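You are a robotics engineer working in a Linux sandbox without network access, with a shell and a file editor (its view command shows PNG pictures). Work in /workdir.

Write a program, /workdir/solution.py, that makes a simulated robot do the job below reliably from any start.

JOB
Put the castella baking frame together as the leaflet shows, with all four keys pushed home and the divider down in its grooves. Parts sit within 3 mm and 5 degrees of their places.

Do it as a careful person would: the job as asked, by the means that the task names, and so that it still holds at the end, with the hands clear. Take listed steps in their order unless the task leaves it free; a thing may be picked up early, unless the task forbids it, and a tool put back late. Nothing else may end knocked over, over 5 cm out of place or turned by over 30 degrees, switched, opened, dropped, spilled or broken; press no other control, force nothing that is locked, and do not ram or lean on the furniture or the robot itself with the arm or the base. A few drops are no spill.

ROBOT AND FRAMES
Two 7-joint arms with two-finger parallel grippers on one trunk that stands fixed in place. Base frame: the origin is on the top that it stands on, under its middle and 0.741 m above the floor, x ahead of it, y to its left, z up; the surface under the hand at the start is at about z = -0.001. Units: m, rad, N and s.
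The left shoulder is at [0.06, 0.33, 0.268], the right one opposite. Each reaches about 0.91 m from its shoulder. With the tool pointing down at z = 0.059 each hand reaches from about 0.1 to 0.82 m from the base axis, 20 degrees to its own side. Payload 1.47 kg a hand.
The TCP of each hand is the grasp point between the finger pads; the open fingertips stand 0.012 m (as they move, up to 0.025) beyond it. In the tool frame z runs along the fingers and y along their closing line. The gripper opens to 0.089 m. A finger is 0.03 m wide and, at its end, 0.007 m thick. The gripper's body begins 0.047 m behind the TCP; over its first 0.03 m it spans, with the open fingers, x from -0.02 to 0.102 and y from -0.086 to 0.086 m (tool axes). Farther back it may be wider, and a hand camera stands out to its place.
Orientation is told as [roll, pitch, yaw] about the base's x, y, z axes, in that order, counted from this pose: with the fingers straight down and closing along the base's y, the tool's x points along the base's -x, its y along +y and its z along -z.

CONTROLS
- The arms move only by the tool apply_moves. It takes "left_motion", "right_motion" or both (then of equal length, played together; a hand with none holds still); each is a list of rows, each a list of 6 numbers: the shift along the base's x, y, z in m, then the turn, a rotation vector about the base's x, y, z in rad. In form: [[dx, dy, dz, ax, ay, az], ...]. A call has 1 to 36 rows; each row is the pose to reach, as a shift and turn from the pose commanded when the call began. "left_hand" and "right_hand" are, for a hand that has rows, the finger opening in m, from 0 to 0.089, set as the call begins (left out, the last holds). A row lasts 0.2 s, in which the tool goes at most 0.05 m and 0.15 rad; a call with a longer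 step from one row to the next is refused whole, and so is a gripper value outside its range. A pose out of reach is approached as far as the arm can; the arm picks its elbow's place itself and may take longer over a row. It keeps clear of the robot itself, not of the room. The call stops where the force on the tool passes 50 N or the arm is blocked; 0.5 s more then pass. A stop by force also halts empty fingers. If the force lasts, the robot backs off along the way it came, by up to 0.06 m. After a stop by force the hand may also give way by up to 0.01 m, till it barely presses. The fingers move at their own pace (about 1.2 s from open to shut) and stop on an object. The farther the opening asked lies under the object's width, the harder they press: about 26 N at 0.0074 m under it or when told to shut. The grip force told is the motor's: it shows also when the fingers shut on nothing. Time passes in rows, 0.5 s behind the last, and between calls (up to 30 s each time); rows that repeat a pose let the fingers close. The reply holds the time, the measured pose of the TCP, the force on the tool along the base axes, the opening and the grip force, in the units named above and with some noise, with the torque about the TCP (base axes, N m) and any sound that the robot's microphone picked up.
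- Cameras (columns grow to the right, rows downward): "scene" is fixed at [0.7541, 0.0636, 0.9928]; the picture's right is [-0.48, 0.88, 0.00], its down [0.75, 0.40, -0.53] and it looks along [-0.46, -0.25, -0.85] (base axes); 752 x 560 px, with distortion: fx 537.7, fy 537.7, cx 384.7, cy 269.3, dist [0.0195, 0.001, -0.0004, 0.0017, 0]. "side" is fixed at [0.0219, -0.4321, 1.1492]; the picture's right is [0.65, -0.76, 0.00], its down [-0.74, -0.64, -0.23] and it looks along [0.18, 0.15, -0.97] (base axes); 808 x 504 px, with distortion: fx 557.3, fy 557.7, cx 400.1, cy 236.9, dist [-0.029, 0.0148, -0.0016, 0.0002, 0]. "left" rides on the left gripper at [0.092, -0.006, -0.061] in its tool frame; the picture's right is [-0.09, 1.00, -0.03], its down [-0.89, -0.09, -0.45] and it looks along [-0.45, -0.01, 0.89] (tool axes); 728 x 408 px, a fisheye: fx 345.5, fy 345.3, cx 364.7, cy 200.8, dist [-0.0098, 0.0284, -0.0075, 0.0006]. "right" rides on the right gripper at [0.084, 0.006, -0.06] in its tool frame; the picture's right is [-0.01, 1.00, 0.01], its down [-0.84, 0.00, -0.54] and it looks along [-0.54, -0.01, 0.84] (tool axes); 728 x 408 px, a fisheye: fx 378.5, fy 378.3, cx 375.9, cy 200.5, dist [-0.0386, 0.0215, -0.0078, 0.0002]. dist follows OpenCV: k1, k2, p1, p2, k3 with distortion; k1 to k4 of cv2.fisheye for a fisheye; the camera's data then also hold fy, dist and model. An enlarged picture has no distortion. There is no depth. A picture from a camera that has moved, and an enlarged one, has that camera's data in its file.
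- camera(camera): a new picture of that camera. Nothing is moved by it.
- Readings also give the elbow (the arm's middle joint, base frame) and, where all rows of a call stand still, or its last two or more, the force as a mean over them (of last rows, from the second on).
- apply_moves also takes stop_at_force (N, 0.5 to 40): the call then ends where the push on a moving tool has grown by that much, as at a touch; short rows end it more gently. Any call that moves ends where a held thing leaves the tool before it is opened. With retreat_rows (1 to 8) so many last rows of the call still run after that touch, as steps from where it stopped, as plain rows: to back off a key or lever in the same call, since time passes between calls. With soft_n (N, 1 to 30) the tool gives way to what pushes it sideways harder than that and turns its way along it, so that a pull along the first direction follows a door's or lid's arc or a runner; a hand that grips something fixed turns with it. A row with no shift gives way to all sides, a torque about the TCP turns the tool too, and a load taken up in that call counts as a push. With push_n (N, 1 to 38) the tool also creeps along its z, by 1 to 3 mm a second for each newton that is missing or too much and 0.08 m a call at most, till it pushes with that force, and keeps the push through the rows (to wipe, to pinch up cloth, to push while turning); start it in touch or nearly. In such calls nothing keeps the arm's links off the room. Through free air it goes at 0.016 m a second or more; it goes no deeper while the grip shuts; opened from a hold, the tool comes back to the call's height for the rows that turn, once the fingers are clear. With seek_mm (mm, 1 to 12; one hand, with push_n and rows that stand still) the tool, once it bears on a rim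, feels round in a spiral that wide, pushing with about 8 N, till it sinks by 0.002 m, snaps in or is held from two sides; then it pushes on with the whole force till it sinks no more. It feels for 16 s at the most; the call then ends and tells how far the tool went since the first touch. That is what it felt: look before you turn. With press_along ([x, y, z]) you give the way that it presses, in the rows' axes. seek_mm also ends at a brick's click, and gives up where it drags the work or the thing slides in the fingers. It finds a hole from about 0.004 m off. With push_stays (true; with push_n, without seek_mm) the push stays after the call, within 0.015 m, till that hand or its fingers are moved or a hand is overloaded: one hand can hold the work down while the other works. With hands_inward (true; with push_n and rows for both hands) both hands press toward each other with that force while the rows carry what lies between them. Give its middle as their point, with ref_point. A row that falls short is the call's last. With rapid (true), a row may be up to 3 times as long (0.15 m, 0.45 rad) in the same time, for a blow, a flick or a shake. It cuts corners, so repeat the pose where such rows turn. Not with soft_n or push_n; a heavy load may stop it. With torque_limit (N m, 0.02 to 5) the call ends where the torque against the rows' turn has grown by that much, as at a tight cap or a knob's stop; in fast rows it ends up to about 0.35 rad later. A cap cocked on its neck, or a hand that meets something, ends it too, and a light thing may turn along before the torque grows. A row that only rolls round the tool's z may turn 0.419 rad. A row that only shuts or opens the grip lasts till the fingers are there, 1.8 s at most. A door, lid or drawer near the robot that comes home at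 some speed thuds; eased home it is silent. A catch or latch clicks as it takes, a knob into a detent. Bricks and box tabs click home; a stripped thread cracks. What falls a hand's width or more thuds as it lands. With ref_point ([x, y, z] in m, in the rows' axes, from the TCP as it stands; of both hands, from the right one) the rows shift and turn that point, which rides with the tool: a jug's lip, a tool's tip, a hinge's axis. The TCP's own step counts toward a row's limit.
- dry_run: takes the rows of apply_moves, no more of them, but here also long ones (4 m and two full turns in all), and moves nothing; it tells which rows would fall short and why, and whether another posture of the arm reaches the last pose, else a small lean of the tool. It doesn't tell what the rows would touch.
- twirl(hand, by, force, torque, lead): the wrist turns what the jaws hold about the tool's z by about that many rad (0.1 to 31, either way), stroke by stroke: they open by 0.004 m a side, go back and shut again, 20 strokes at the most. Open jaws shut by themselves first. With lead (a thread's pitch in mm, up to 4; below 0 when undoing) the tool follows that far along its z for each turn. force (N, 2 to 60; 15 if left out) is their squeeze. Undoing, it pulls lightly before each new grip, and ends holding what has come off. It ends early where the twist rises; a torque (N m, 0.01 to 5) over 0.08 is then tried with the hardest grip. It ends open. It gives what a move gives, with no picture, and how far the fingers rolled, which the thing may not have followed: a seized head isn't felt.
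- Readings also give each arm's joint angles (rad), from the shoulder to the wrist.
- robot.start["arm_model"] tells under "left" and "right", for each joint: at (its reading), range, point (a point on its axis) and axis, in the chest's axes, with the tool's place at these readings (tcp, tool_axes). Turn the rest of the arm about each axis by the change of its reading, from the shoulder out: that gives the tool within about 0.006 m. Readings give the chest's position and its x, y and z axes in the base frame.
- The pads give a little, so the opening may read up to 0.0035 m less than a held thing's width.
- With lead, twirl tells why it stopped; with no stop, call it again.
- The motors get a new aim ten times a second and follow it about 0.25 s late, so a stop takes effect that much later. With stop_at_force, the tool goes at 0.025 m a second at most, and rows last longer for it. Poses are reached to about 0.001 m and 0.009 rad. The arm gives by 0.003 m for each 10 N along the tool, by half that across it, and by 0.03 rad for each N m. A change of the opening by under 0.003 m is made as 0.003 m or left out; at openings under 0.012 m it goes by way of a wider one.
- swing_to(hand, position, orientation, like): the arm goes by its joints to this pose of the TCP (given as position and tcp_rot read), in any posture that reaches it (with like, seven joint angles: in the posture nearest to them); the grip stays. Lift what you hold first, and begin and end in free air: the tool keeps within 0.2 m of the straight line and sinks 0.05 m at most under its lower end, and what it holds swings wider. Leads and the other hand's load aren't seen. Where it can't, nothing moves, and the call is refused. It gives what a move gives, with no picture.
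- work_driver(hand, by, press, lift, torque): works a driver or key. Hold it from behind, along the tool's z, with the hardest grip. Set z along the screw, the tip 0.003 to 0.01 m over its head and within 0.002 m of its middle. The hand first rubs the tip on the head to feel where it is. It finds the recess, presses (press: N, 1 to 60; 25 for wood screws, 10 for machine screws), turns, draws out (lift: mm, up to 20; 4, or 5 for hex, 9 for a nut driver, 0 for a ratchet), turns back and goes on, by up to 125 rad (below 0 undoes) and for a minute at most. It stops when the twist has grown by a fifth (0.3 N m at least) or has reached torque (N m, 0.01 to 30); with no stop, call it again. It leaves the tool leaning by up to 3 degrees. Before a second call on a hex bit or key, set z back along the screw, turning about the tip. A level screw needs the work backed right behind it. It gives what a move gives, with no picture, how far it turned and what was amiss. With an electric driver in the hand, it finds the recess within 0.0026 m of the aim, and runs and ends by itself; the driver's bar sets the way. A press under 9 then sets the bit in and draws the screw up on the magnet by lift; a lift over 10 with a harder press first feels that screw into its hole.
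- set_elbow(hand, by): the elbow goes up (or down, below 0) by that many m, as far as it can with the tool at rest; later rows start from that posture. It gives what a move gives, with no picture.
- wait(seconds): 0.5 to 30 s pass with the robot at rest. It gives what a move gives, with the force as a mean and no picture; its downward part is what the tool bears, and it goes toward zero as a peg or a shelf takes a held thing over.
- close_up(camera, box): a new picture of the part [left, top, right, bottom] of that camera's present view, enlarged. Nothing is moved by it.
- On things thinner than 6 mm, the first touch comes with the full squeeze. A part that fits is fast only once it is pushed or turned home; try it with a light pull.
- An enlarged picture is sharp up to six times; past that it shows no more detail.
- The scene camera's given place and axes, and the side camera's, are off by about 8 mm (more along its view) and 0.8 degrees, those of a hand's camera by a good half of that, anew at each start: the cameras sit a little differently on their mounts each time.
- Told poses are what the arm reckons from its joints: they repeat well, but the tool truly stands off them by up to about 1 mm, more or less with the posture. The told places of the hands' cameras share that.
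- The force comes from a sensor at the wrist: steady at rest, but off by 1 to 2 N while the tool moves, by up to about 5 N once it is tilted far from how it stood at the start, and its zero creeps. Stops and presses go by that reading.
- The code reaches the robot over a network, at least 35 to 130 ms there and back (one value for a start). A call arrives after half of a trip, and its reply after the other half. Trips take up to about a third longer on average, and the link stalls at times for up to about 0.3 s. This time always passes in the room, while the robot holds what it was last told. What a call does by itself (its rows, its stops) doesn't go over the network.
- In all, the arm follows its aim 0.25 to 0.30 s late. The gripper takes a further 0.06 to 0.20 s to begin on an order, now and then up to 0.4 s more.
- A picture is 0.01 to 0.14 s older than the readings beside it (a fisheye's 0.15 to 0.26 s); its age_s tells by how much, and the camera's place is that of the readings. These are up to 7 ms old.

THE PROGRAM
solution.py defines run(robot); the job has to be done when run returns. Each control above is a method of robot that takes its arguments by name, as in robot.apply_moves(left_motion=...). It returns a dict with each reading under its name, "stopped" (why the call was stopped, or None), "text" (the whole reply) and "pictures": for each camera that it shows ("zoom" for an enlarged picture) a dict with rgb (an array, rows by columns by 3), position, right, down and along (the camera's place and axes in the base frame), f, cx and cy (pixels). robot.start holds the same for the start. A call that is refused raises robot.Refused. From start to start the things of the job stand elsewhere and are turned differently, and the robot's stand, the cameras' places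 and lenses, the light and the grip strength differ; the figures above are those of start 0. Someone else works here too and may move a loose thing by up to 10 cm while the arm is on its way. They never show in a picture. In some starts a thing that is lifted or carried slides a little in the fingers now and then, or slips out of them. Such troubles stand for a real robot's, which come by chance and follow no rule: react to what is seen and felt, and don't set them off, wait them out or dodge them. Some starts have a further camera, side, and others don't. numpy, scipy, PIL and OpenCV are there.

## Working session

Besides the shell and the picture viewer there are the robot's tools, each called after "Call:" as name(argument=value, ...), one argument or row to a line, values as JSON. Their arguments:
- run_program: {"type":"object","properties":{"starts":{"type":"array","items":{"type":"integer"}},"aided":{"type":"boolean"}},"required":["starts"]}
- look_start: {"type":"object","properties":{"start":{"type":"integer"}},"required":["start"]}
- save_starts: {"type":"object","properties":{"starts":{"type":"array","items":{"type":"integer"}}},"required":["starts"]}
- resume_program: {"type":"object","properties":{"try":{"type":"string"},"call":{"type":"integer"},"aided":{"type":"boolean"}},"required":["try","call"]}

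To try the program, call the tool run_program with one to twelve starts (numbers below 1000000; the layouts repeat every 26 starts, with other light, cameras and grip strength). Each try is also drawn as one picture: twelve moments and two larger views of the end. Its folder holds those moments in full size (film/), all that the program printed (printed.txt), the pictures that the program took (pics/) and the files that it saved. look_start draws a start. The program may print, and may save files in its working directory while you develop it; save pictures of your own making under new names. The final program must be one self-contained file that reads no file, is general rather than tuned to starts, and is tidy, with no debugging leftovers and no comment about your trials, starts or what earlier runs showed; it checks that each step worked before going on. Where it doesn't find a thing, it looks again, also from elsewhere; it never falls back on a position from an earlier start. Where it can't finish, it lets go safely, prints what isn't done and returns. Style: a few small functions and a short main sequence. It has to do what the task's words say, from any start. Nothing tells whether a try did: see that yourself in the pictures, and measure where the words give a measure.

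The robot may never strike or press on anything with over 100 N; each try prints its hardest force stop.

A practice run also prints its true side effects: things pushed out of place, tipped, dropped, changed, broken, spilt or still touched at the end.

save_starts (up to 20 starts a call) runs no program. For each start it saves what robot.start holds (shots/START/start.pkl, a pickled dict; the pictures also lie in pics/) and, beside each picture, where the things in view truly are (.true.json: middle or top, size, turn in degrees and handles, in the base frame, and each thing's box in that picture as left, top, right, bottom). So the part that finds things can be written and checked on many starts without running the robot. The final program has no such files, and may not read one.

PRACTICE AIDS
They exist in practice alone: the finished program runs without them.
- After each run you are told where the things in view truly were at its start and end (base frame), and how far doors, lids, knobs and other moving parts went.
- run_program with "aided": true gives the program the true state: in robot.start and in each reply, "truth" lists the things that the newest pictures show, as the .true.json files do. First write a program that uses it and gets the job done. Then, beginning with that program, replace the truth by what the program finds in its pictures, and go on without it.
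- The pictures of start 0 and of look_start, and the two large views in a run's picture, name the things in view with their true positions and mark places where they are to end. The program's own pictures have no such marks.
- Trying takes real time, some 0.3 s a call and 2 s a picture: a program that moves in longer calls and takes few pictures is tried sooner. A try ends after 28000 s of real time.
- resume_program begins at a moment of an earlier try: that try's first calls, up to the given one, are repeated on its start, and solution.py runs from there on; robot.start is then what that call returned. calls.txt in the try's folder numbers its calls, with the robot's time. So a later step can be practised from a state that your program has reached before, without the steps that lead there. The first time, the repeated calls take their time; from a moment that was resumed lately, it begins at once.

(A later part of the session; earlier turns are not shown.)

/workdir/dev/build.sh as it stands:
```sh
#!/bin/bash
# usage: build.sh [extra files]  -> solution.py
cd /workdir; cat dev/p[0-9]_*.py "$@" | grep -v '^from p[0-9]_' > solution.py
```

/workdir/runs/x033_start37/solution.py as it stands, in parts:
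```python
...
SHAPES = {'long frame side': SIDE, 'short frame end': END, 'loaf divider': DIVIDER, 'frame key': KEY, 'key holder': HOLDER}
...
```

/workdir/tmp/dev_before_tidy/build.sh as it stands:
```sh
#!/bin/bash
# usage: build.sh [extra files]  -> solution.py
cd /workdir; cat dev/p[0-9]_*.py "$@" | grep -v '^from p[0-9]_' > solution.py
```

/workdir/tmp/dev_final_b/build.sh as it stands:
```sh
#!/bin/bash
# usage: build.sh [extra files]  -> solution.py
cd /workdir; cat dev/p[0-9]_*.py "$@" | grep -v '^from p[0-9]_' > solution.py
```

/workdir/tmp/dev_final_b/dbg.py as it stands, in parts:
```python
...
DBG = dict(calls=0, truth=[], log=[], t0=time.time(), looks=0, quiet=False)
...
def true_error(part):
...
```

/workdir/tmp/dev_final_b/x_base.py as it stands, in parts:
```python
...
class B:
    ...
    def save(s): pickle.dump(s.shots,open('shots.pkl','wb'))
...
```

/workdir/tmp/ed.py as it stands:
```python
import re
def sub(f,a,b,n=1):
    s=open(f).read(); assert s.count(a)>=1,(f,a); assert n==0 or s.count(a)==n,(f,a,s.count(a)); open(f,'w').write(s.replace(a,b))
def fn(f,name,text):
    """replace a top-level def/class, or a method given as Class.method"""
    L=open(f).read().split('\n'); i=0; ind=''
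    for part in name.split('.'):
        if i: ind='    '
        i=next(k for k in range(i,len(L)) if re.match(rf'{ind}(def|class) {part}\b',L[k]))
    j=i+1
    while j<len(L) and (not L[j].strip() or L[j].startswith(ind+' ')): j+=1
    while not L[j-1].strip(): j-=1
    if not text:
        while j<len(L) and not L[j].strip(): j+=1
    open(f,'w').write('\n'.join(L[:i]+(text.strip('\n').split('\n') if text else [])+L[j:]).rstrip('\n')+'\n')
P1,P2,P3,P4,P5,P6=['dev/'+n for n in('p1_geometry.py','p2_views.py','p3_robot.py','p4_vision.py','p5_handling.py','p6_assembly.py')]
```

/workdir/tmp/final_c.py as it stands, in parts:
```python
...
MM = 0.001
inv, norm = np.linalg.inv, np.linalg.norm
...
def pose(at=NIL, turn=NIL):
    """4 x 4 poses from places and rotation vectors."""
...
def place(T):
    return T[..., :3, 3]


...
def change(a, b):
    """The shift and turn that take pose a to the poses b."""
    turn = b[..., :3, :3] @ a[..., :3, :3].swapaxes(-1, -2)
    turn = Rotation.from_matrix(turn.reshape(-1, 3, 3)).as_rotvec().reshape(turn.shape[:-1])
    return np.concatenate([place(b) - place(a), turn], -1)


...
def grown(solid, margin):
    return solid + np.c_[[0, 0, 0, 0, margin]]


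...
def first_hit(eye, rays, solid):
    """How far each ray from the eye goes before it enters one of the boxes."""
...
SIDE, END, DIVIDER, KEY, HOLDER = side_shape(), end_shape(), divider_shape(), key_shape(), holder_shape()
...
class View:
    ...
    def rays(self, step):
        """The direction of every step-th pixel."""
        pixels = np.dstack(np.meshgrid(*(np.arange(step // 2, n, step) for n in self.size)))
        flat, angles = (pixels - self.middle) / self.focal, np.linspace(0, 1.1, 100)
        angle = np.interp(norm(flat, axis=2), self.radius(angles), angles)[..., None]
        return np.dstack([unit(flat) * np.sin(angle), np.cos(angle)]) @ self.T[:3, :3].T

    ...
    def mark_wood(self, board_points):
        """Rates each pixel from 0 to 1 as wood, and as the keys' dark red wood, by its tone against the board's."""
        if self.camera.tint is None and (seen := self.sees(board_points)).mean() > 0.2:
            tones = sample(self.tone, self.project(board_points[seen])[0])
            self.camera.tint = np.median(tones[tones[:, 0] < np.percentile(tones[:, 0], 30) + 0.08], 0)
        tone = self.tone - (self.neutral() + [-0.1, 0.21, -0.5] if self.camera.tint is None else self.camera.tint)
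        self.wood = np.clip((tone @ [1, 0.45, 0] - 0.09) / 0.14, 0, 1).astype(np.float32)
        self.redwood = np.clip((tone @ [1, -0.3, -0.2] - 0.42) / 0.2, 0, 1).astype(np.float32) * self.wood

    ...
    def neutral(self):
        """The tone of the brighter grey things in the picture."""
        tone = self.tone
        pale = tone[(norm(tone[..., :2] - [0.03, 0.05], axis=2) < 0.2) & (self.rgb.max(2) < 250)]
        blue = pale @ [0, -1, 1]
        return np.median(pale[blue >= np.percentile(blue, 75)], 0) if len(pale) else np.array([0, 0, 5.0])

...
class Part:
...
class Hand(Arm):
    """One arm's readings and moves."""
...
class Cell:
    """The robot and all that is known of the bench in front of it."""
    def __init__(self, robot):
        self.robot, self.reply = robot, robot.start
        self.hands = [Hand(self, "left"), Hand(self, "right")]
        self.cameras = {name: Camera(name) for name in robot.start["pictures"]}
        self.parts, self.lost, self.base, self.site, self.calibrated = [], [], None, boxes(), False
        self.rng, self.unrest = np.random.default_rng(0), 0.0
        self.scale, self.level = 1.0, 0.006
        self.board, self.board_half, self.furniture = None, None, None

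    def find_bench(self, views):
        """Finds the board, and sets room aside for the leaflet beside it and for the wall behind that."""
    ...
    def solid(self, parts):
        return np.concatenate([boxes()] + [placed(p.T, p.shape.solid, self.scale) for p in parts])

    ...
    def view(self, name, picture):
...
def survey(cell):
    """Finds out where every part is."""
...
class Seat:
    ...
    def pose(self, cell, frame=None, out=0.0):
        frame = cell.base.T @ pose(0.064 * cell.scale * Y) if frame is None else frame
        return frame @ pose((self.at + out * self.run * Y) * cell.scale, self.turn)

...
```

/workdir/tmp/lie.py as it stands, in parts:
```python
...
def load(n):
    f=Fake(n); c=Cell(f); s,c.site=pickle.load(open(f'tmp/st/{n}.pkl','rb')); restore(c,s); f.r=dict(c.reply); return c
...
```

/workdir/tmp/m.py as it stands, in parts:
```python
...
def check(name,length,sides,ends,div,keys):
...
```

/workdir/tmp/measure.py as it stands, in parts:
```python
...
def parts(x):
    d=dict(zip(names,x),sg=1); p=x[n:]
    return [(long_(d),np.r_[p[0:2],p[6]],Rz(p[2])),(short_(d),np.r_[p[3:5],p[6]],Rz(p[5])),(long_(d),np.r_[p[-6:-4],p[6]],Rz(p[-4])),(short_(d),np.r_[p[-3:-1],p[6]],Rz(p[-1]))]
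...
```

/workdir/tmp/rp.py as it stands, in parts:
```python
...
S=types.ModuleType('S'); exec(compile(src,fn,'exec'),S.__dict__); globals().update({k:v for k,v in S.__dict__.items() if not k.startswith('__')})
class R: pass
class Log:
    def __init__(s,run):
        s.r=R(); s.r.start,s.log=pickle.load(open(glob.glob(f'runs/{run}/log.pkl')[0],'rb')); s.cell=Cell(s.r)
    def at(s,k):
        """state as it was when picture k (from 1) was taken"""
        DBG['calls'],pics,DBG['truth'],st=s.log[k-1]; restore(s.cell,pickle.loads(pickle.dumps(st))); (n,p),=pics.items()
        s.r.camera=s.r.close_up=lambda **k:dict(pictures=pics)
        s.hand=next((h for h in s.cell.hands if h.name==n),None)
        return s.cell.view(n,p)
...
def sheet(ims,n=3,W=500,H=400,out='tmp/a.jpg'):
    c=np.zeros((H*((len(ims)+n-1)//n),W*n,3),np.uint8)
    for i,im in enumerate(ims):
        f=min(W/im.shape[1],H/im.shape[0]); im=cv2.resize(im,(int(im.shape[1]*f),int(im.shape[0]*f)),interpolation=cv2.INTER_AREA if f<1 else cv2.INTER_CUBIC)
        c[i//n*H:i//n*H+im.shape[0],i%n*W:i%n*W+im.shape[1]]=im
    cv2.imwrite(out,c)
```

```bash
cd /workdir && export PYTHONPATH=$PYTHONPATH:tmp; python3 - <<'E'
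from m import check
check(9120,245,[(401,-32,42,64),(295,20,42,-116)],[(389,76,42,-116),(307,-88,42,-117)],(349,-6,42,63),[(378,-123,58,-117),(237,-53,58,64),(319,112,58,64),(460,41,58,-116)])
check(9121,281,[(460,89,42,-173),(475,-47,42,7)],[(572,33,42,6),(362,9,42,6)],(467,20,42,-174),[(582,-56,59,-173),(352,98,59,6),(562,122,59,7),(372,-80,59,-174)])
check(9122,265,[(377,-70,45,-1),(377,59,45,179)],[(477,-6,45,180),(278,-3,45,180)],(377,-6,45,-180),[(277,-88,62,179),(477,79,62,-1),(477,-91,62,179),(278,82,62,-1)])
check(9123,285,[(376,34,43,-168),(403,-102,43,12)],[(284,-56,43,-169),(494,-12,43,12)],(390,-33,43,11),[(266,33,60,12),(513,-101,60,-168),(476,78,60,12),(303,-146,60,-169)])
check(9124,273,[(486,40,46,165),(451,-88,46,-15)],[(567,-51,46,-15),(369,3,46,-15)],(469,-24,46,165),[(544,-135,63,164),(345,-81,63,164),(590,33,63,-15),(392,87,63,-15)])
check(9125,268,[(402,-31,44,0),(402,99,44,-180)],[(503,34,44,-180),(301,34,44,-180)],(402,34,44,0),[(302,120,60,0),(502,-52,60,180),(502,120,60,0),(301,-52,60,180)])
check(9126,259,[(400,83,45,173),(386,-42,45,-7)],[(489,9,45,-6),(296,32,45,-6)],(393,21,45,-6),[(498,92,61,-7),(306,114,61,-7),(479,-73,61,173),(287,-51,61,173)])
check(9127,252,[(421,-26,45,-92),(543,-29,45,88)],[(486,67,45,-92),(478,-122,45,88)],(482,-27,45,88),[(566,64,61,-92),(559,-125,61,-92),(398,-120,61,88),(405,70,61,88)])
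check(9128,251,[(392,3,35,-77),(511,30,35,103)],[(473,-75,35,103),(431,109,35,-77)],(453,17,35,-77),[(509,126,51,-77),(395,-93,51,103),(551,-57,51,-77),(353,91,51,103)])
check(9129,259,[(350,153,40,-175),(361,28,40,5)],[(452,99,40,5),(259,81,40,-175)],(356,91,40,5),[(445,182,56,5),(459,16,56,-176),(267,-1,56,-175),(251,163,56,5)])
from PIL import Image
import glob
fs=sorted(glob.glob('runs/050_start9123/pics/*.png'))[:20]
W=Image.new('RGB',(1600,1150))
for i,f in enumerate(fs):
    im=Image.open(f); im.thumbnail((400,230)); W.paste(im,(400*(i%4),230*(i//4)))
W.save('tmp/z.png'); print([f[24:-4] for f in fs])
E
head -c 600 runs/050_start9123/pics/$(ls runs/050_start9123/pics | grep json | sed -n 6p); head -8 runs/050_start9123/calls.txt | cut -c1-300
```

```text
9120 about the middle 1.9 mm, from either side 2.1 mm, turn 0.5 deg corners 4 keys/sides facing [[1], [-1]]
9121 about the middle 1.1 mm, from either side 1.6 mm, turn 0.5 deg corners 4 keys/sides facing [[1], [-1]]
9122 about the middle 2.3 mm, from either side 3.1 mm, turn 0.9 deg corners 4 keys/sides facing [[1], [-1]]
9123 about the middle 1.5 mm, from either side 2.3 mm, turn 1.0 deg corners 4 keys/sides facing [[1], [-1]]
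9124 about the middle 1.8 mm, from either side 2.0 mm, turn 0.8 deg corners 4 keys/sides facing [[1], [-1]]
9125 about the middle 1.3 mm, from either side 1.5 mm, turn 0.0 deg corners 4 keys/sides facing [[1], [-1]]
9126 about the middle 1.8 mm, from either side 2.2 mm, turn 0.7 deg corners 4 keys/sides facing [[1], [-1]]
9127 about the middle 1.2 mm, from either side 2.1 mm, turn 0.3 deg corners 4 keys/sides facing [[1], [-1]]
9128 about the middle 1.6 mm, from either side 1.9 mm, turn 0.1 deg corners 4 keys/sides facing [[1], [-1]]
9129 about the middle 2.1 mm, from either side 2.4 mm, turn 1.3 deg corners 4 keys/sides facing [[1], [-1]]
['000_left', '000_right', '000_scene', '000_side', '005_left', '009_left', '011_left', '013_left', '016_left', '023_right', '025_right', '028_right', '030_right', '034_right', '036_scene', '037_side', '041_left', '044_left', '050_right', '053_right']
{"position": [0.2134, -0.1593, 0.353], "right": [-0.7514, 0.6024, 0.2693], "down": [0.6011, 0.4565, 0.656], "along": [0.2723, 0.6547, -0.7052], "f": 349.6, "cx": 369.8, "cy": 201.9, "fy": 349.4, "dist": [-0.0381, 0.0258, -0.011, 0.0009], "model": "fisheye", "age_s": 0.197}1 2.9 s swing_to
2 5.2 s swing_to
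3 7.2 s swing_to
4 7.2 s camera
5 8.9 s swing_to
6 10.6 s swing_to
7 10.7 s camera
8 12.8 s swing_to
```

View /workdir/tmp/z.png

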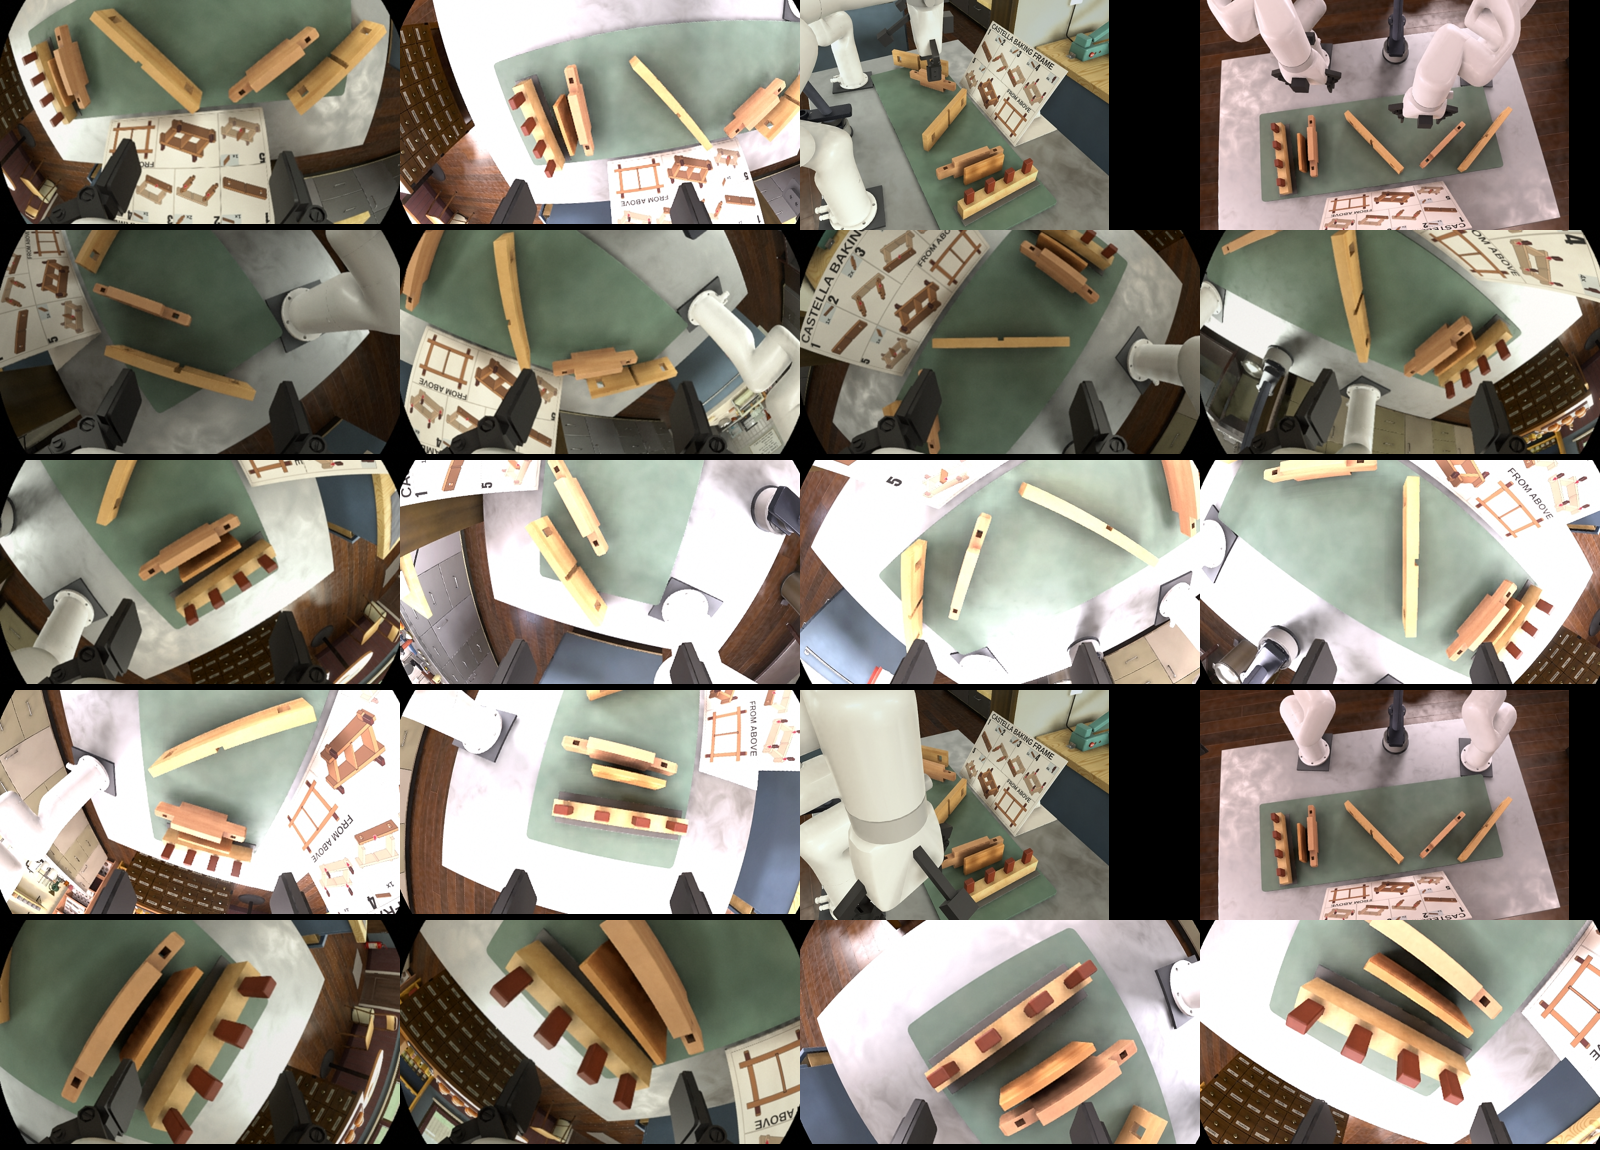

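```bash
cd /workdir && cat > dev/x13.py <<'E'


def _run(robot):
    cell = Cell(robot)
    cell.find_bench([cell.view(name, picture) for name, picture in robot.start["pictures"].items()])
    try:
        survey(cell)
        print('ok', cell.scale, cell.level, *[true_error(p) for p in cell.parts[:6]])
    except Setback as e:
        print(e)
E
dev/build.sh dev/dbg.py dev/x13.py
```

```text
(no output)
```

Call:
run_program(
  starts=[9123],
  aided=true,
)

```text
start 9123: the program ran to its end; ended at 81 s after 41 calls; force stops 0; side effects: none; picture: runs/051_start9123/film.png
truly, at the start (base frame, m): long frame side middle [0.395, -0.069, 0.043], turned -134.0 degrees; short frame end middle [0.416, -0.287, 0.043], turned -81.0 degrees; long frame side middle [0.369, 0.333, 0.043], turned 141.0 degrees; loaf divider middle [0.445, -0.322, 0.043], turned -80.0 degrees; frame key middle [0.555, -0.372, 0.058], turned 102.0 degrees; frame key middle [0.492, -0.388, 0.058], turned 104.0 degrees; short frame end middle [0.395, 0.178, 0.043], turned 47.0 degrees; frame key middle [0.429, -0.403, 0.058], turned 104.0 degrees; frame key middle [0.366, -0.419, 0.058], turned 104.0 degrees; green prep board middle [0.376, -0.054, -0.001], turned -80.0 degrees; leaflet middle [0.651, -0.003, 0.126], turned -80.0 degrees; key holder middle [0.464, -0.395, 0.031], turned 104.0 degrees
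truly, at the end (base frame, m): long frame side middle [0.395, -0.069, 0.043], turned -134.0 degrees; short frame end middle [0.416, -0.287, 0.043], turned -81.0 degrees; long frame side middle [0.369, 0.333, 0.043], turned 141.0 degrees; loaf divider middle [0.445, -0.322, 0.043], turned -80.0 degrees; frame key middle [0.555, -0.372, 0.058], turned 102.0 degrees; frame key middle [0.492, -0.388, 0.058], turned 104.0 degrees; short frame end middle [0.395, 0.178, 0.043], turned 47.0 degrees; frame key middle [0.429, -0.403, 0.058], turned 104.0 degrees; frame key middle [0.366, -0.419, 0.058], turned 104.0 degrees; key holder middle [0.464, -0.395, 0.031], turned 104.0 degrees; green prep board middle [0.376, -0.054, -0.001], turned -80.0 degrees; leaflet middle [0.651, -0.003, 0.126], turned -80.0 degrees
a long side is nowhere to be seen
calls 41 pictures 16 real 109 cpu 20
```

```bash
cd /workdir && cp tmp/final_c.py solution.py; export PYTHONPATH=$PYTHONPATH:tmp; cut -c1-200 runs/051_start9123/notes.txt | head -30; cat > tmp/w10.py <<'E'
from rp import *
L=Log(sys.argv[1]); ims=[]
for k in map(int,sys.argv[2:]):
    v=L.at(k); print(k,v.camera.name,v.camera.tint); ims+= [v.lens['rgb'][...,::-1].copy(),np.dstack([v.wood*255,v.wood*255*(1-v.redwood),v.wood*255]).astype(np.uint8)]
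sheet(ims,4,400,230)
E
python3 tmp/w10.py 051_start9123 1 2 6 7 8 9 10 11 12; cat tmp/first.py | head -40
```

```text
#41 found long side [ 0.45 -0.39  0.02] [-0.04 -0.44 -0.89] 0.214
a long side is nowhere to be seen
1 left [-0.12  0.2   4.72]
2 left [-0.12  0.2   4.72]
6 right [-0.07  0.09  5.14]
7 right [-0.07  0.09  5.14]
8 right [-0.07  0.09  5.14]
9 right [-0.07  0.09  5.14]
10 right [-0.07  0.09  5.14]
11 scene [-0.14  0.19  4.77]
12 side [-0.02  0.13  4.67]
"""the first moves against the wall as placed by the true board"""
from fake import *
import glob
DBG['quiet']=True
for n in map(int,sys.argv[1:]):
    tr=truth(n%26) if n%26 not in(6,7) else pickle.load(open(glob.glob(f'runs/01[0-3]_start{n%26}/log.pkl')[-1],'rb'))[2]
    b=[t for t in tr if 'board' in t['name']][0]
    B=pose([*b['centre'][:2],.006],Z*np.radians(b['yaw']))
    W=placed(B,boxes((-350, -140, 378, 600, 0, 1500), (-350, 250, 520, 600, 0, 1500))); LF=placed(B @ pose(0.178 * Y, -0.52 * X), boxes((-252, 252, 0, 35, -20, 297)))
    r=Fake(n); c=Cell(r); gaps=[]; put=r.put
    def put2(h,T):
        A=np.linspace(h.angles,h.joints(T),20); Bd=h.body(h.tool_at(A),A,.089); g=gap(Bd,W); gaps.append((g[0],g.min(),gap(Bd,LF).min())); put(h,T)
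    r.put=put2; c.picture=lambda name:name
    try:
        c.find_bench([c.view(k,p) for k,p in r.start['pictures'].items()]); k=len(gaps); V=overview(c,5); g=(np.array(gaps)/MM).round()
        e=change(np.eye(4),inv(B)@c.board)[[0,1,5]]/MM
        if k or g[:,1:].min()<3 or V.count('left')<5 or V.count('right')<5 or abs(e).max()>25: print(n,'board',e.round(),'leave',g[:k].tolist(),'rest',g[k:,1:].min(0),g[k:,1].argmin(),g[0,0],V.count('left'),V.count('right'))
    except Setback as e: print(n,e)
```

View /workdir/tmp/a.jpg

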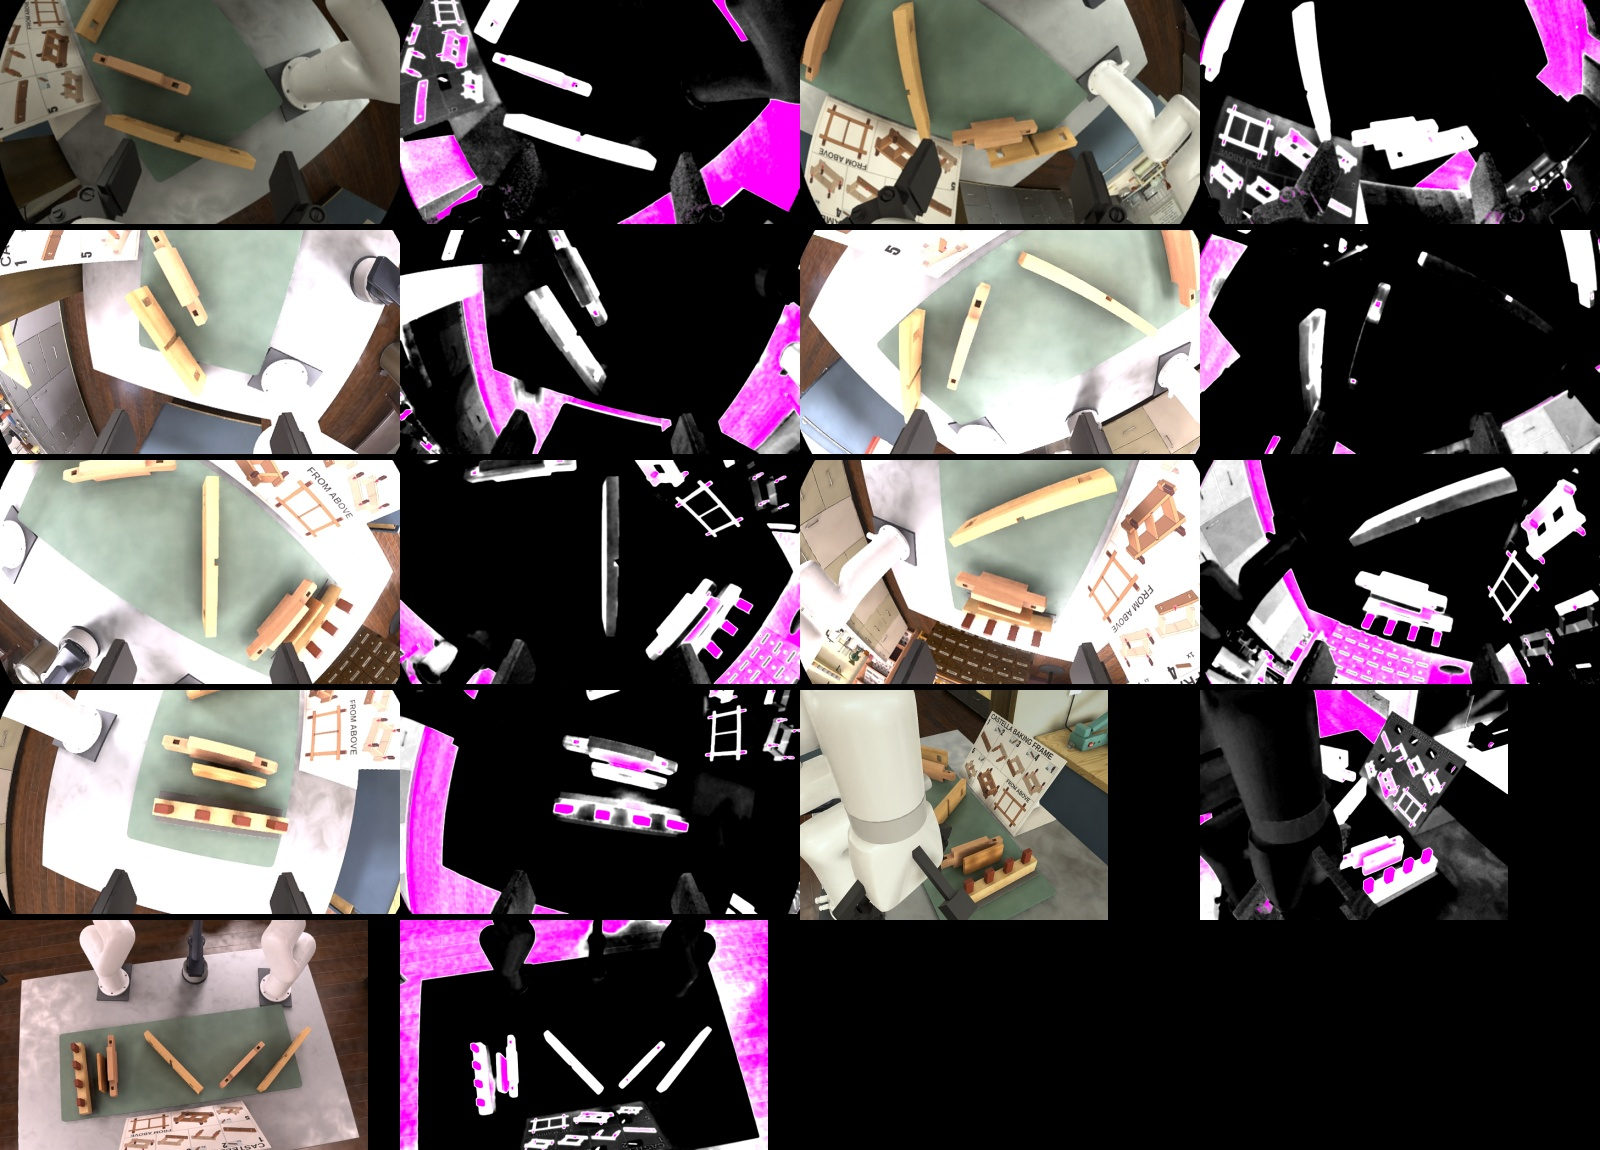

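```bash
cd /workdir && export PYTHONPATH=$PYTHONPATH:tmp; cmp solution.py tmp/final_c.py && echo final_c; cat > tmp/w11.py <<'E'
from rp import *
L=Log('051_start9123')
tr={ (t['name'],tuple(t['centre'])):t for e in L.log for t in e[2] if t['name'] in SHAPES and 'size' in t}
for k in (6,7,8,9,10,15,16):
    v=L.at(k); c=L.cell; c.scale=.285/.266
    c.parts=[Part(SHAPES[t['name']],pose(t['centre'],Z*np.radians(t['yaw']+(0 if 'long' in t['name'] else 90)))) for t in tr.values()]
    r=v.rays(2); d=first_hit(place(v.T),r.reshape(-1,3),grown(c.solid(c.parts),-.004).clip([[-9]]*4+[[1e-5]])).reshape(r.shape[:2])
    px=v.rgb[1::2,1::2][np.isfinite(d)&(v.wood[1::2,1::2]<.5)&(v.rgb[1::2,1::2,0]>235)]
    print(k,'missed wood',len(px),'of',np.isfinite(d).sum(),np.percentile(px,[5,50,95],axis=0).round().tolist() if len(px) else '', 'max',v.rgb.reshape(-1,3).max(0))
E
python3 tmp/w11.py
cat > tmp/expo.py <<'E'
import glob,cv2,numpy as np,os
res=[]
for d in sorted(glob.glob('runs/*/pics')+glob.glob('shots/*/pics')):
    for cam in ('left','right','scene','side'):
        fs=sorted(glob.glob(f'{d}/*_{cam}.png'))[:4]
        if fs: res.append((np.mean([(cv2.imread(f)[::4,::4,2]>248).mean() for f in fs]),d,cam,os.path.exists(d[:-4]+'log.pkl')))
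seen=set()
for r in sorted(res,reverse=True):
    key=(r[1].split('start')[-1].replace('shots/',''),r[2])
    if key not in seen and len(seen)<24: seen.add(key); print('%.2f'%r[0],*r[1:])
E
python3 tmp/expo.py
```

```text
final_c
6 missed wood 586 of 2687 [[254.0, 252.0, 193.0], [255.0, 255.0, 209.0], [255.0, 255.0, 223.0]] max [255. 255. 255.]
7 missed wood 1836 of 4276 [[253.0, 250.0, 195.0], [255.0, 255.0, 222.0], [255.0, 255.0, 237.0]] max [255. 255. 255.]
8 missed wood 1993 of 5531 [[254.0, 252.0, 198.0], [255.0, 255.0, 208.0], [255.0, 255.0, 234.0]] max [255. 255. 255.]
9 missed wood 853 of 4961 [[254.0, 252.0, 194.0], [255.0, 255.0, 203.0], [255.0, 255.0, 230.0]] max [255. 255. 255.]
10 missed wood 775 of 2928 [[254.0, 249.0, 194.0], [255.0, 254.0, 202.0], [255.0, 255.0, 212.0]] max [255. 255. 255.]
15 missed wood 265 of 8204 [[254.0, 254.0, 192.0], [255.0, 255.0, 197.0], [255.0, 255.0, 203.0]] max [255. 255. 255.]
16 missed wood 1924 of 7085 [[254.0, 252.0, 196.0], [255.0, 255.0, 206.0], [255.0, 255.0, 227.0]] max [255. 255. 255.]
0.36 runs/051_start9123/pics right True
0.33 shots/300007/pics scene False
0.30 shots/28/pics right False
0.25 shots/16/pics right False
0.25 runs/043_start5200/pics scene False
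0.24 shots/7848/pics side False
0.21 shots/7013/pics side False
0.20 shots/7846/pics side False
0.18 shots/7006/pics side False
0.18 runs/037_start205/pics scene True
0.16 runs/050_start9128/pics side False
0.16 shots/162/pics right False
0.16 shots/102/pics side False
0.15 runs/038_start208/pics scene True
0.15 runs/039_start222/pics scene True
0.15 runs/027_start40/pics scene True
0.15 shots/4/pics right False
0.14 runs/034_start51/pics right True
0.14 runs/034_start49/pics side True
0.13 runs/033_start41/pics side True
0.12 shots/24/pics scene False
0.12 shots/5206/pics left False
0.11 shots/7017/pics right False
0.11 shots/7823/pics side False
```

```bash
cd /workdir && export PYTHONPATH=$PYTHONPATH:tmp; python3 - <<'E'
from ed import *
sub(P2,'''        tone = self.tone - (self.neutral() + [-0.1, 0.21, -0.5] if self.camera.tint is None else self.camera.tint)
        self.wood = np.clip((tone @ [1, 0.45, 0] - 0.09) / 0.14, 0, 1).astype(np.float32)
''','''        tint = self.neutral() + [-0.1, 0.21, -0.5] if self.camera.tint is None else self.camera.tint
        tone = self.tone - tint
        # Overexposed wood loses its red and keeps only a pale yellow.
        pale = (self.rgb[..., :2].min(2) > 245) * (tone[..., 1] + min(tint[1], 0.09)).clip(0)
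        self.wood = np.clip((tone @ [1, 0.45, 0] + 1.5 * pale - 0.09) / 0.14, 0, 1).astype(np.float32)
''')
E
cat > tmp/w12.py <<'E'
from rp import *
ims=[]
def add(v): ims.extend([v.lens['rgb'][...,::-1].copy(),np.dstack([v.wood*255,v.wood*255*(1-v.redwood),v.wood*255]).astype(np.uint8)]); print(v.camera.name,v.camera.tint)
L=Log('051_start9123')
for k in (6,7,8,10): add(L.at(k))
S.Hand.leave_wall=lambda s:None
for n,cam in ((300007,'scene'),(28,'right'),(16,'right'),(7848,'side'),(7013,'side'),(162,'right')):
    r=R(); r.start=pickle.load(open(f'shots/{n}/start.pkl','rb')); c=Cell(r); V={k:c.view(k,p) for k,p in r.start['pictures'].items()}; c.find_bench(list(V.values())); add(V[cam])
sheet(ims,4,400,240)
E
python3 tmp/w12.py; cat tmp/see.py | head -50
```

```text
right [-0.07  0.09  5.14]
right [-0.07  0.09  5.14]
right [-0.07  0.09  5.14]
right [-0.07  0.09  5.14]
scene [-0.17  0.23  5.21]
right [-0.17  0.22  5.04]
right [-0.1   0.24  4.89]
side [0.   0.36 4.74]
side [-0.13  0.14  4.87]
right [-0.12  0.28  5.  ]
"""usage: see.py run call[,call..] [shape|all] [zoom]  - logged pictures with the belief held when they were taken"""
from rp import *
ims=[]; L=Log(sys.argv[1]); calls=eval(sys.argv[2]+','); what=(sys.argv+['all'])[3]
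for k,e in enumerate(L.log):
    if e[0] in calls:
        v=L.at(k+1); c=L.cell
        ims.append(show(c,v,2,[p for p in c.parts if what in p.shape.name] or None,crop=what!='all',pad=25))
sheet(ims,min(2,len(ims)),800,450)
```

View /workdir/tmp/a.jpg

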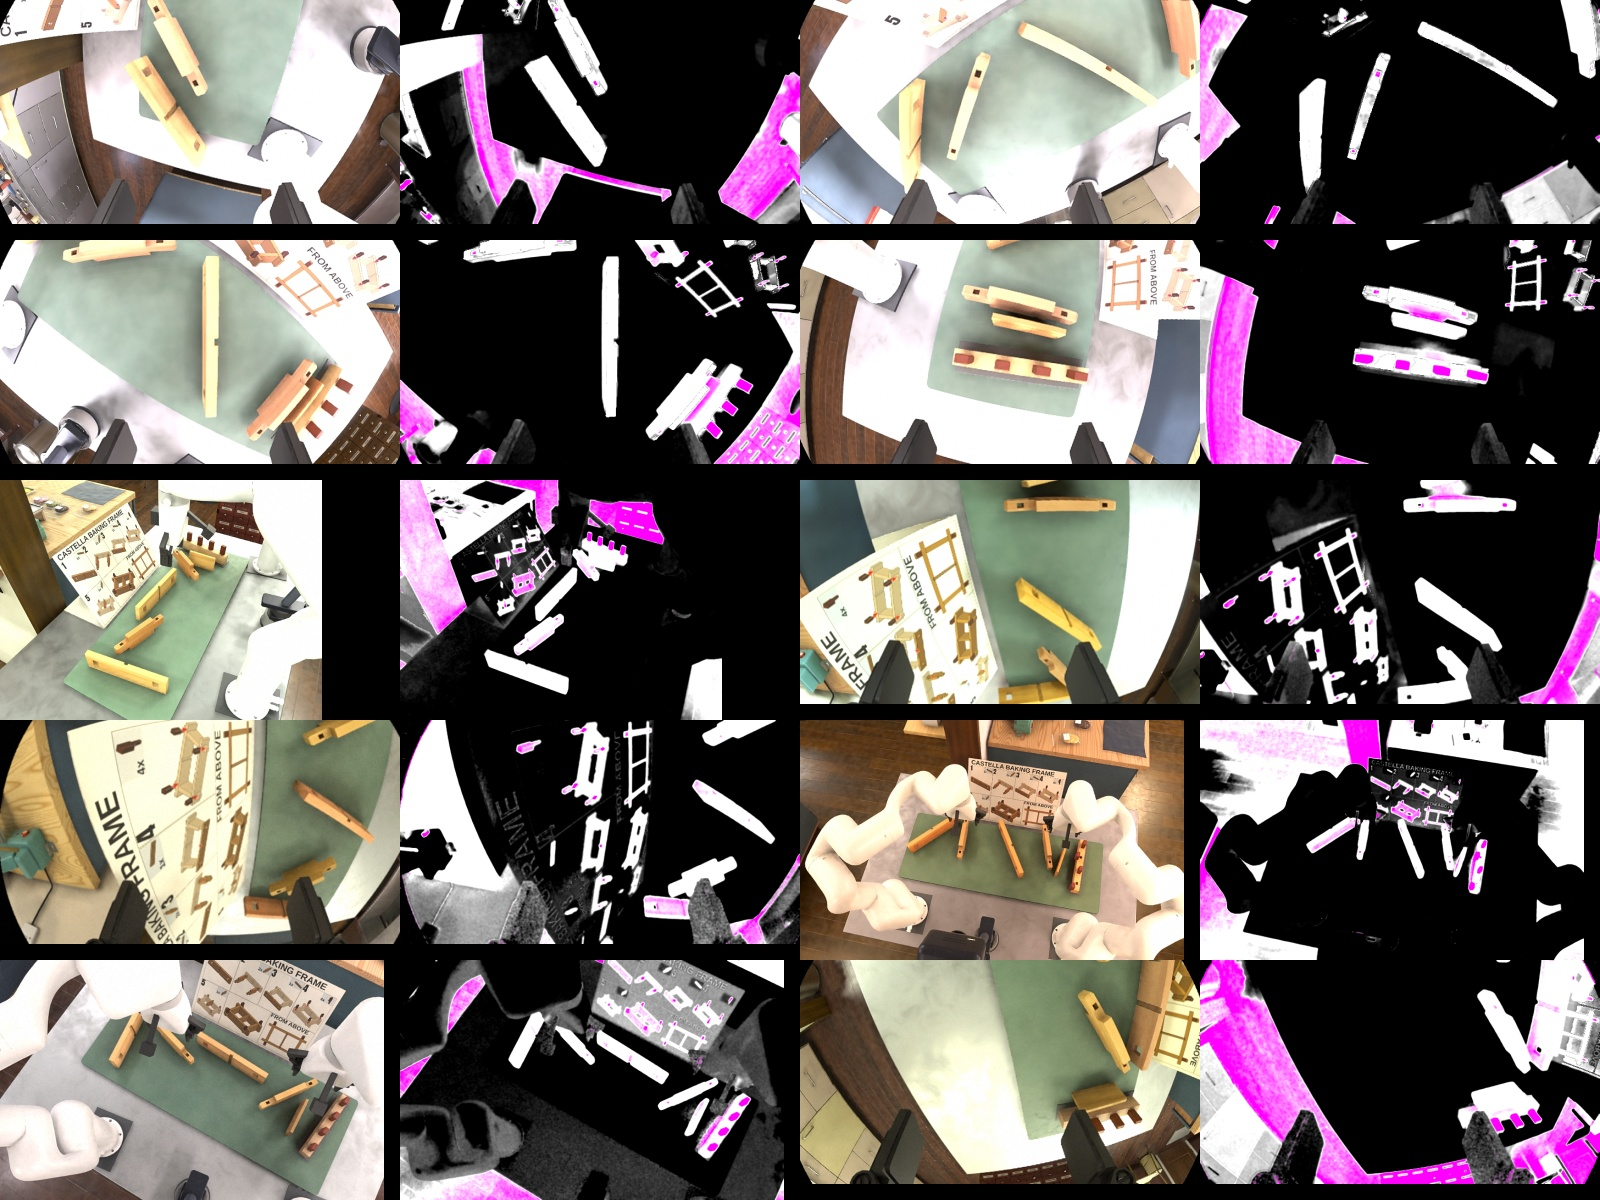

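```bash
cd /workdir && export PYTHONPATH=$PYTHONPATH:tmp; python3 - <<'E'
from ed import *
sub(P2,"(self.rgb[..., :2].min(2) > 245) *","(self.rgb[..., 0] > 245) *")
E
```

```text
(no output)
```

Call:
save_starts(
  starts=[11000,11001,11002,11003,11004,11005,11006,11007,11008,11009,11010,11011,11012,11013,11014,11015,11016,11017,11018,11019],
)

```text
shots/11000: start.pkl, pics/000_scene.true.json, pics/000_right.true.json, pics/000_left.true.json, pics/000_side.true.json
shots/11001: start.pkl, pics/000_scene.true.json, pics/000_right.true.json, pics/000_left.true.json, pics/000_side.true.json
shots/11002: start.pkl, pics/000_scene.true.json, pics/000_right.true.json, pics/000_left.true.json, pics/000_side.true.json
shots/11003: start.pkl, pics/000_scene.true.json, pics/000_right.true.json, pics/000_left.true.json, pics/000_side.true.json
shots/11004: start.pkl, pics/000_scene.true.json, pics/000_right.true.json, pics/000_left.true.json, pics/000_side.true.json
shots/11005: start.pkl, pics/000_scene.true.json, pics/000_right.true.json, pics/000_left.true.json, pics/000_side.true.json
shots/11006: start.pkl, pics/000_scene.true.json, pics/000_right.true.json, pics/000_left.true.json, pics/000_side.true.json
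shots/11007: start.pkl, pics/000_scene.true.json, pics/000_right.true.json, pics/000_left.true.json, pics/000_side.true.json
shots/11008: start.pkl, pics/000_scene.true.json, pics/000_right.true.json, pics/000_left.true.json, pics/000_side.true.json
shots/11009: start.pkl, pics/000_scene.true.json, pics/000_right.true.json, pics/000_left.true.json, pics/000_side.true.json
shots/11010: start.pkl, pics/000_scene.true.json, pics/000_right.true.json, pics/000_left.true.json, pics/000_side.true.json
shots/11011: start.pkl, pics/000_scene.true.json, pics/000_right.true.json, pics/000_left.true.json, pics/000_side.true.json
shots/11012: start.pkl, pics/000_scene.true.json, pics/000_right.true.json, pics/000_left.true.json, pics/000_side.true.json
shots/11013: start.pkl, pics/000_scene.true.json, pics/000_right.true.json, pics/000_left.true.json, pics/000_side.true.json
shots/11014: start.pkl, pics/000_scene.true.json, pics/000_right.true.json, pics/000_left.true.json, pics/000_side.true.json
shots/11015: start.pkl, pics/000_scene.true.json, pics/000_right.true.json, pics/000_left.true.json, pics/000_side.true.json
shots/11016: start.pkl, pics/000_scene.true.json, pics/000_right.true.json, pics/000_left.true.json, pics/000_side.true.json
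shots/11017: start.pkl, pics/000_scene.true.json, pics/000_right.true.json, pics/000_left.true.json, pics/000_side.true.json
shots/11018: start.pkl, pics/000_scene.true.json, pics/000_right.true.json, pics/000_left.true.json, pics/000_side.true.json
shots/11019: start.pkl, pics/000_scene.true.json, pics/000_right.true.json, pics/000_left.true.json, pics/000_side.true.json
```

```bash
cd /workdir && export PYTHONPATH=$PYTHONPATH:tmp OMP_NUM_THREADS=1; cat > tmp/stress.py <<'E'
"""first survey replayed with harsher cameras"""
from rp import *
S.Hand.leave_wall=lambda s:None; DBG['quiet']=True
rng=np.random.default_rng(0)
def spoil(rgb,gain=1,cast=(1,1,1),blur=0,noise=0):
    a=rgb.astype(np.float32)*gain*np.float32(cast)
    if blur: a=cv2.GaussianBlur(a,(0,0),blur)
    return (a+rng.normal(0,noise,a.shape)).clip(0,255).astype(np.uint8)
CASES=dict(plain={},bright=dict(level=5.25),dark=dict(level=3.8,noise=2),warm=dict(cast=(1.13,1,.85)),cool=dict(cast=(.87,1,1.15)),brightcool=dict(level=5.15,cast=(.92,1,1.1)),brightwarm=dict(level=5.15,cast=(1.1,1,.9)),blur=dict(blur=1.2,noise=4))
def trial(run,case):
    start,log=pickle.load(open(f'runs/{run}/log.pkl','rb')); log=log[:30]; kw=dict(CASES[case]); level=kw.pop('level',None)
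    tints=log[0][3]['cams']
    for pics in [start['pictures']]+[e[1] for e in log]:
        for n,p in pics.items(): p['rgb']=spoil(p['rgb'],gain=(np.exp(level)-8)/(np.exp(tints[n][1][2])-8) if level and tints[n][1] is not None else 1,**kw)
    r=R(); r.start=start; cell=Cell(r); cell.find_bench([cell.view(k,p) for k,p in start['pictures'].items()]); first=cell.board
    def view(e):
        cell.reply=e[3]['reply']; (n,p),=e[1].items(); return cell.view(n,p)
    k=max(i for i,e in enumerate(log[:13]) if set(e[1])&{'scene','side'})+1; doubts=[]
    S.overview=lambda c,n:[view(e) for e in log[:k]]
    S.inspect=lambda c,spot,n:[view(e) for e in log[k:k+8] if not e[3]['calibrated']] if n==4 else doubts.append(1) or []
    DBG['truth']=[t for e in log[:k] for t in e[2]]
    try: survey(cell); E=np.array([true_error(p) for p in cell.parts if p.shape is not HOLDER]); res=f'{len(cell.parts)} worst {abs(E[:,:3]).max():.1f} yaw {abs(E[:,3]).max():.0f}'
    except Setback as e: res='FAIL '+str(e)
    print(run,case,res,'doubts',len(doubts),'board %.0f'%(norm(change(first,cell.board)*[1,1,0,0,0,.3])/MM),flush=True)
for run in sys.argv[2:]:
    for case in (CASES if sys.argv[1]=='all' else sys.argv[1].split(',')): trial(run,case)
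E
python3 tmp/stress.py plain 051_start9123; nohup python3 tmp/stress.py all 049_start9116 049_start29 049_start36 049_start48 049_start58 049_start219 > tmp/stress.txt 2>&1 &
```

```text
051_start9123 plain 10 worst 1.7 yaw 4 doubts 0 board 5
```

Call:
save_starts(
  starts=[11020,11021,11022,11023,11024,11025,11026,11027,11028,11029,11030,11031,11032,11033,11034,11035,11036,11037,11038,11039],
)

```text
shots/11020: start.pkl, pics/000_scene.true.json, pics/000_right.true.json, pics/000_left.true.json, pics/000_side.true.json
shots/11021: start.pkl, pics/000_scene.true.json, pics/000_right.true.json, pics/000_left.true.json, pics/000_side.true.json
shots/11022: start.pkl, pics/000_scene.true.json, pics/000_right.true.json, pics/000_left.true.json, pics/000_side.true.json
shots/11023: start.pkl, pics/000_scene.true.json, pics/000_right.true.json, pics/000_left.true.json, pics/000_side.true.json
shots/11024: start.pkl, pics/000_scene.true.json, pics/000_right.true.json, pics/000_left.true.json, pics/000_side.true.json
shots/11025: start.pkl, pics/000_scene.true.json, pics/000_right.true.json, pics/000_left.true.json, pics/000_side.true.json
shots/11026: start.pkl, pics/000_scene.true.json, pics/000_right.true.json, pics/000_left.true.json, pics/000_side.true.json
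shots/11027: start.pkl, pics/000_scene.true.json, pics/000_right.true.json, pics/000_left.true.json, pics/000_side.true.json
shots/11028: start.pkl, pics/000_scene.true.json, pics/000_right.true.json, pics/000_left.true.json, pics/000_side.true.json
shots/11029: start.pkl, pics/000_scene.true.json, pics/000_right.true.json, pics/000_left.true.json, pics/000_side.true.json
shots/11030: start.pkl, pics/000_scene.true.json, pics/000_right.true.json, pics/000_left.true.json, pics/000_side.true.json
shots/11031: start.pkl, pics/000_scene.true.json, pics/000_right.true.json, pics/000_left.true.json, pics/000_side.true.json
shots/11032: start.pkl, pics/000_scene.true.json, pics/000_right.true.json, pics/000_left.true.json, pics/000_side.true.json
shots/11033: start.pkl, pics/000_scene.true.json, pics/000_right.true.json, pics/000_left.true.json, pics/000_side.true.json
shots/11034: start.pkl, pics/000_scene.true.json, pics/000_right.true.json, pics/000_left.true.json, pics/000_side.true.json
shots/11035: start.pkl, pics/000_scene.true.json, pics/000_right.true.json, pics/000_left.true.json, pics/000_side.true.json
shots/11036: start.pkl, pics/000_scene.true.json, pics/000_right.true.json, pics/000_left.true.json, pics/000_side.true.json
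shots/11037: start.pkl, pics/000_scene.true.json, pics/000_right.true.json, pics/000_left.true.json, pics/000_side.true.json
shots/11038: start.pkl, pics/000_scene.true.json, pics/000_right.true.json, pics/000_left.true.json, pics/000_side.true.json
shots/11039: start.pkl, pics/000_scene.true.json, pics/000_right.true.json, pics/000_left.true.json, pics/000_side.true.json
```

Call:
save_starts(
  starts=[11040,11041,11042,11043,11044,11045,11046,11047,11048,11049,11050,11051,11052,11053,11054,11055,11056,11057,11058,11059],
)

```text
shots/11040: start.pkl, pics/000_scene.true.json, pics/000_right.true.json, pics/000_left.true.json, pics/000_side.true.json
shots/11041: start.pkl, pics/000_scene.true.json, pics/000_right.true.json, pics/000_left.true.json, pics/000_side.true.json
shots/11042: start.pkl, pics/000_scene.true.json, pics/000_right.true.json, pics/000_left.true.json, pics/000_side.true.json
shots/11043: start.pkl, pics/000_scene.true.json, pics/000_right.true.json, pics/000_left.true.json, pics/000_side.true.json
shots/11044: start.pkl, pics/000_scene.true.json, pics/000_right.true.json, pics/000_left.true.json, pics/000_side.true.json
shots/11045: start.pkl, pics/000_scene.true.json, pics/000_right.true.json, pics/000_left.true.json, pics/000_side.true.json
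shots/11046: start.pkl, pics/000_scene.true.json, pics/000_right.true.json, pics/000_left.true.json, pics/000_side.true.json
shots/11047: start.pkl, pics/000_scene.true.json, pics/000_right.true.json, pics/000_left.true.json, pics/000_side.true.json
shots/11048: start.pkl, pics/000_scene.true.json, pics/000_right.true.json, pics/000_left.true.json, pics/000_side.true.json
shots/11049: start.pkl, pics/000_scene.true.json, pics/000_right.true.json, pics/000_left.true.json, pics/000_side.true.json
shots/11050: start.pkl, pics/000_scene.true.json, pics/000_right.true.json, pics/000_left.true.json, pics/000_side.true.json
shots/11051: start.pkl, pics/000_scene.true.json, pics/000_right.true.json, pics/000_left.true.json, pics/000_side.true.json
shots/11052: start.pkl, pics/000_scene.true.json, pics/000_right.true.json, pics/000_left.true.json, pics/000_side.true.json
shots/11053: start.pkl, pics/000_scene.true.json, pics/000_right.true.json, pics/000_left.true.json, pics/000_side.true.json
shots/11054: start.pkl, pics/000_scene.true.json, pics/000_right.true.json, pics/000_left.true.json, pics/000_side.true.json
shots/11055: start.pkl, pics/000_scene.true.json, pics/000_right.true.json, pics/000_left.true.json, pics/000_side.true.json
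shots/11056: start.pkl, pics/000_scene.true.json, pics/000_right.true.json, pics/000_left.true.json, pics/000_side.true.json
shots/11057: start.pkl, pics/000_scene.true.json, pics/000_right.true.json, pics/000_left.true.json, pics/000_side.true.json
shots/11058: start.pkl, pics/000_scene.true.json, pics/000_right.true.json, pics/000_left.true.json, pics/000_side.true.json
shots/11059: start.pkl, pics/000_scene.true.json, pics/000_right.true.json, pics/000_left.true.json, pics/000_side.true.json
```

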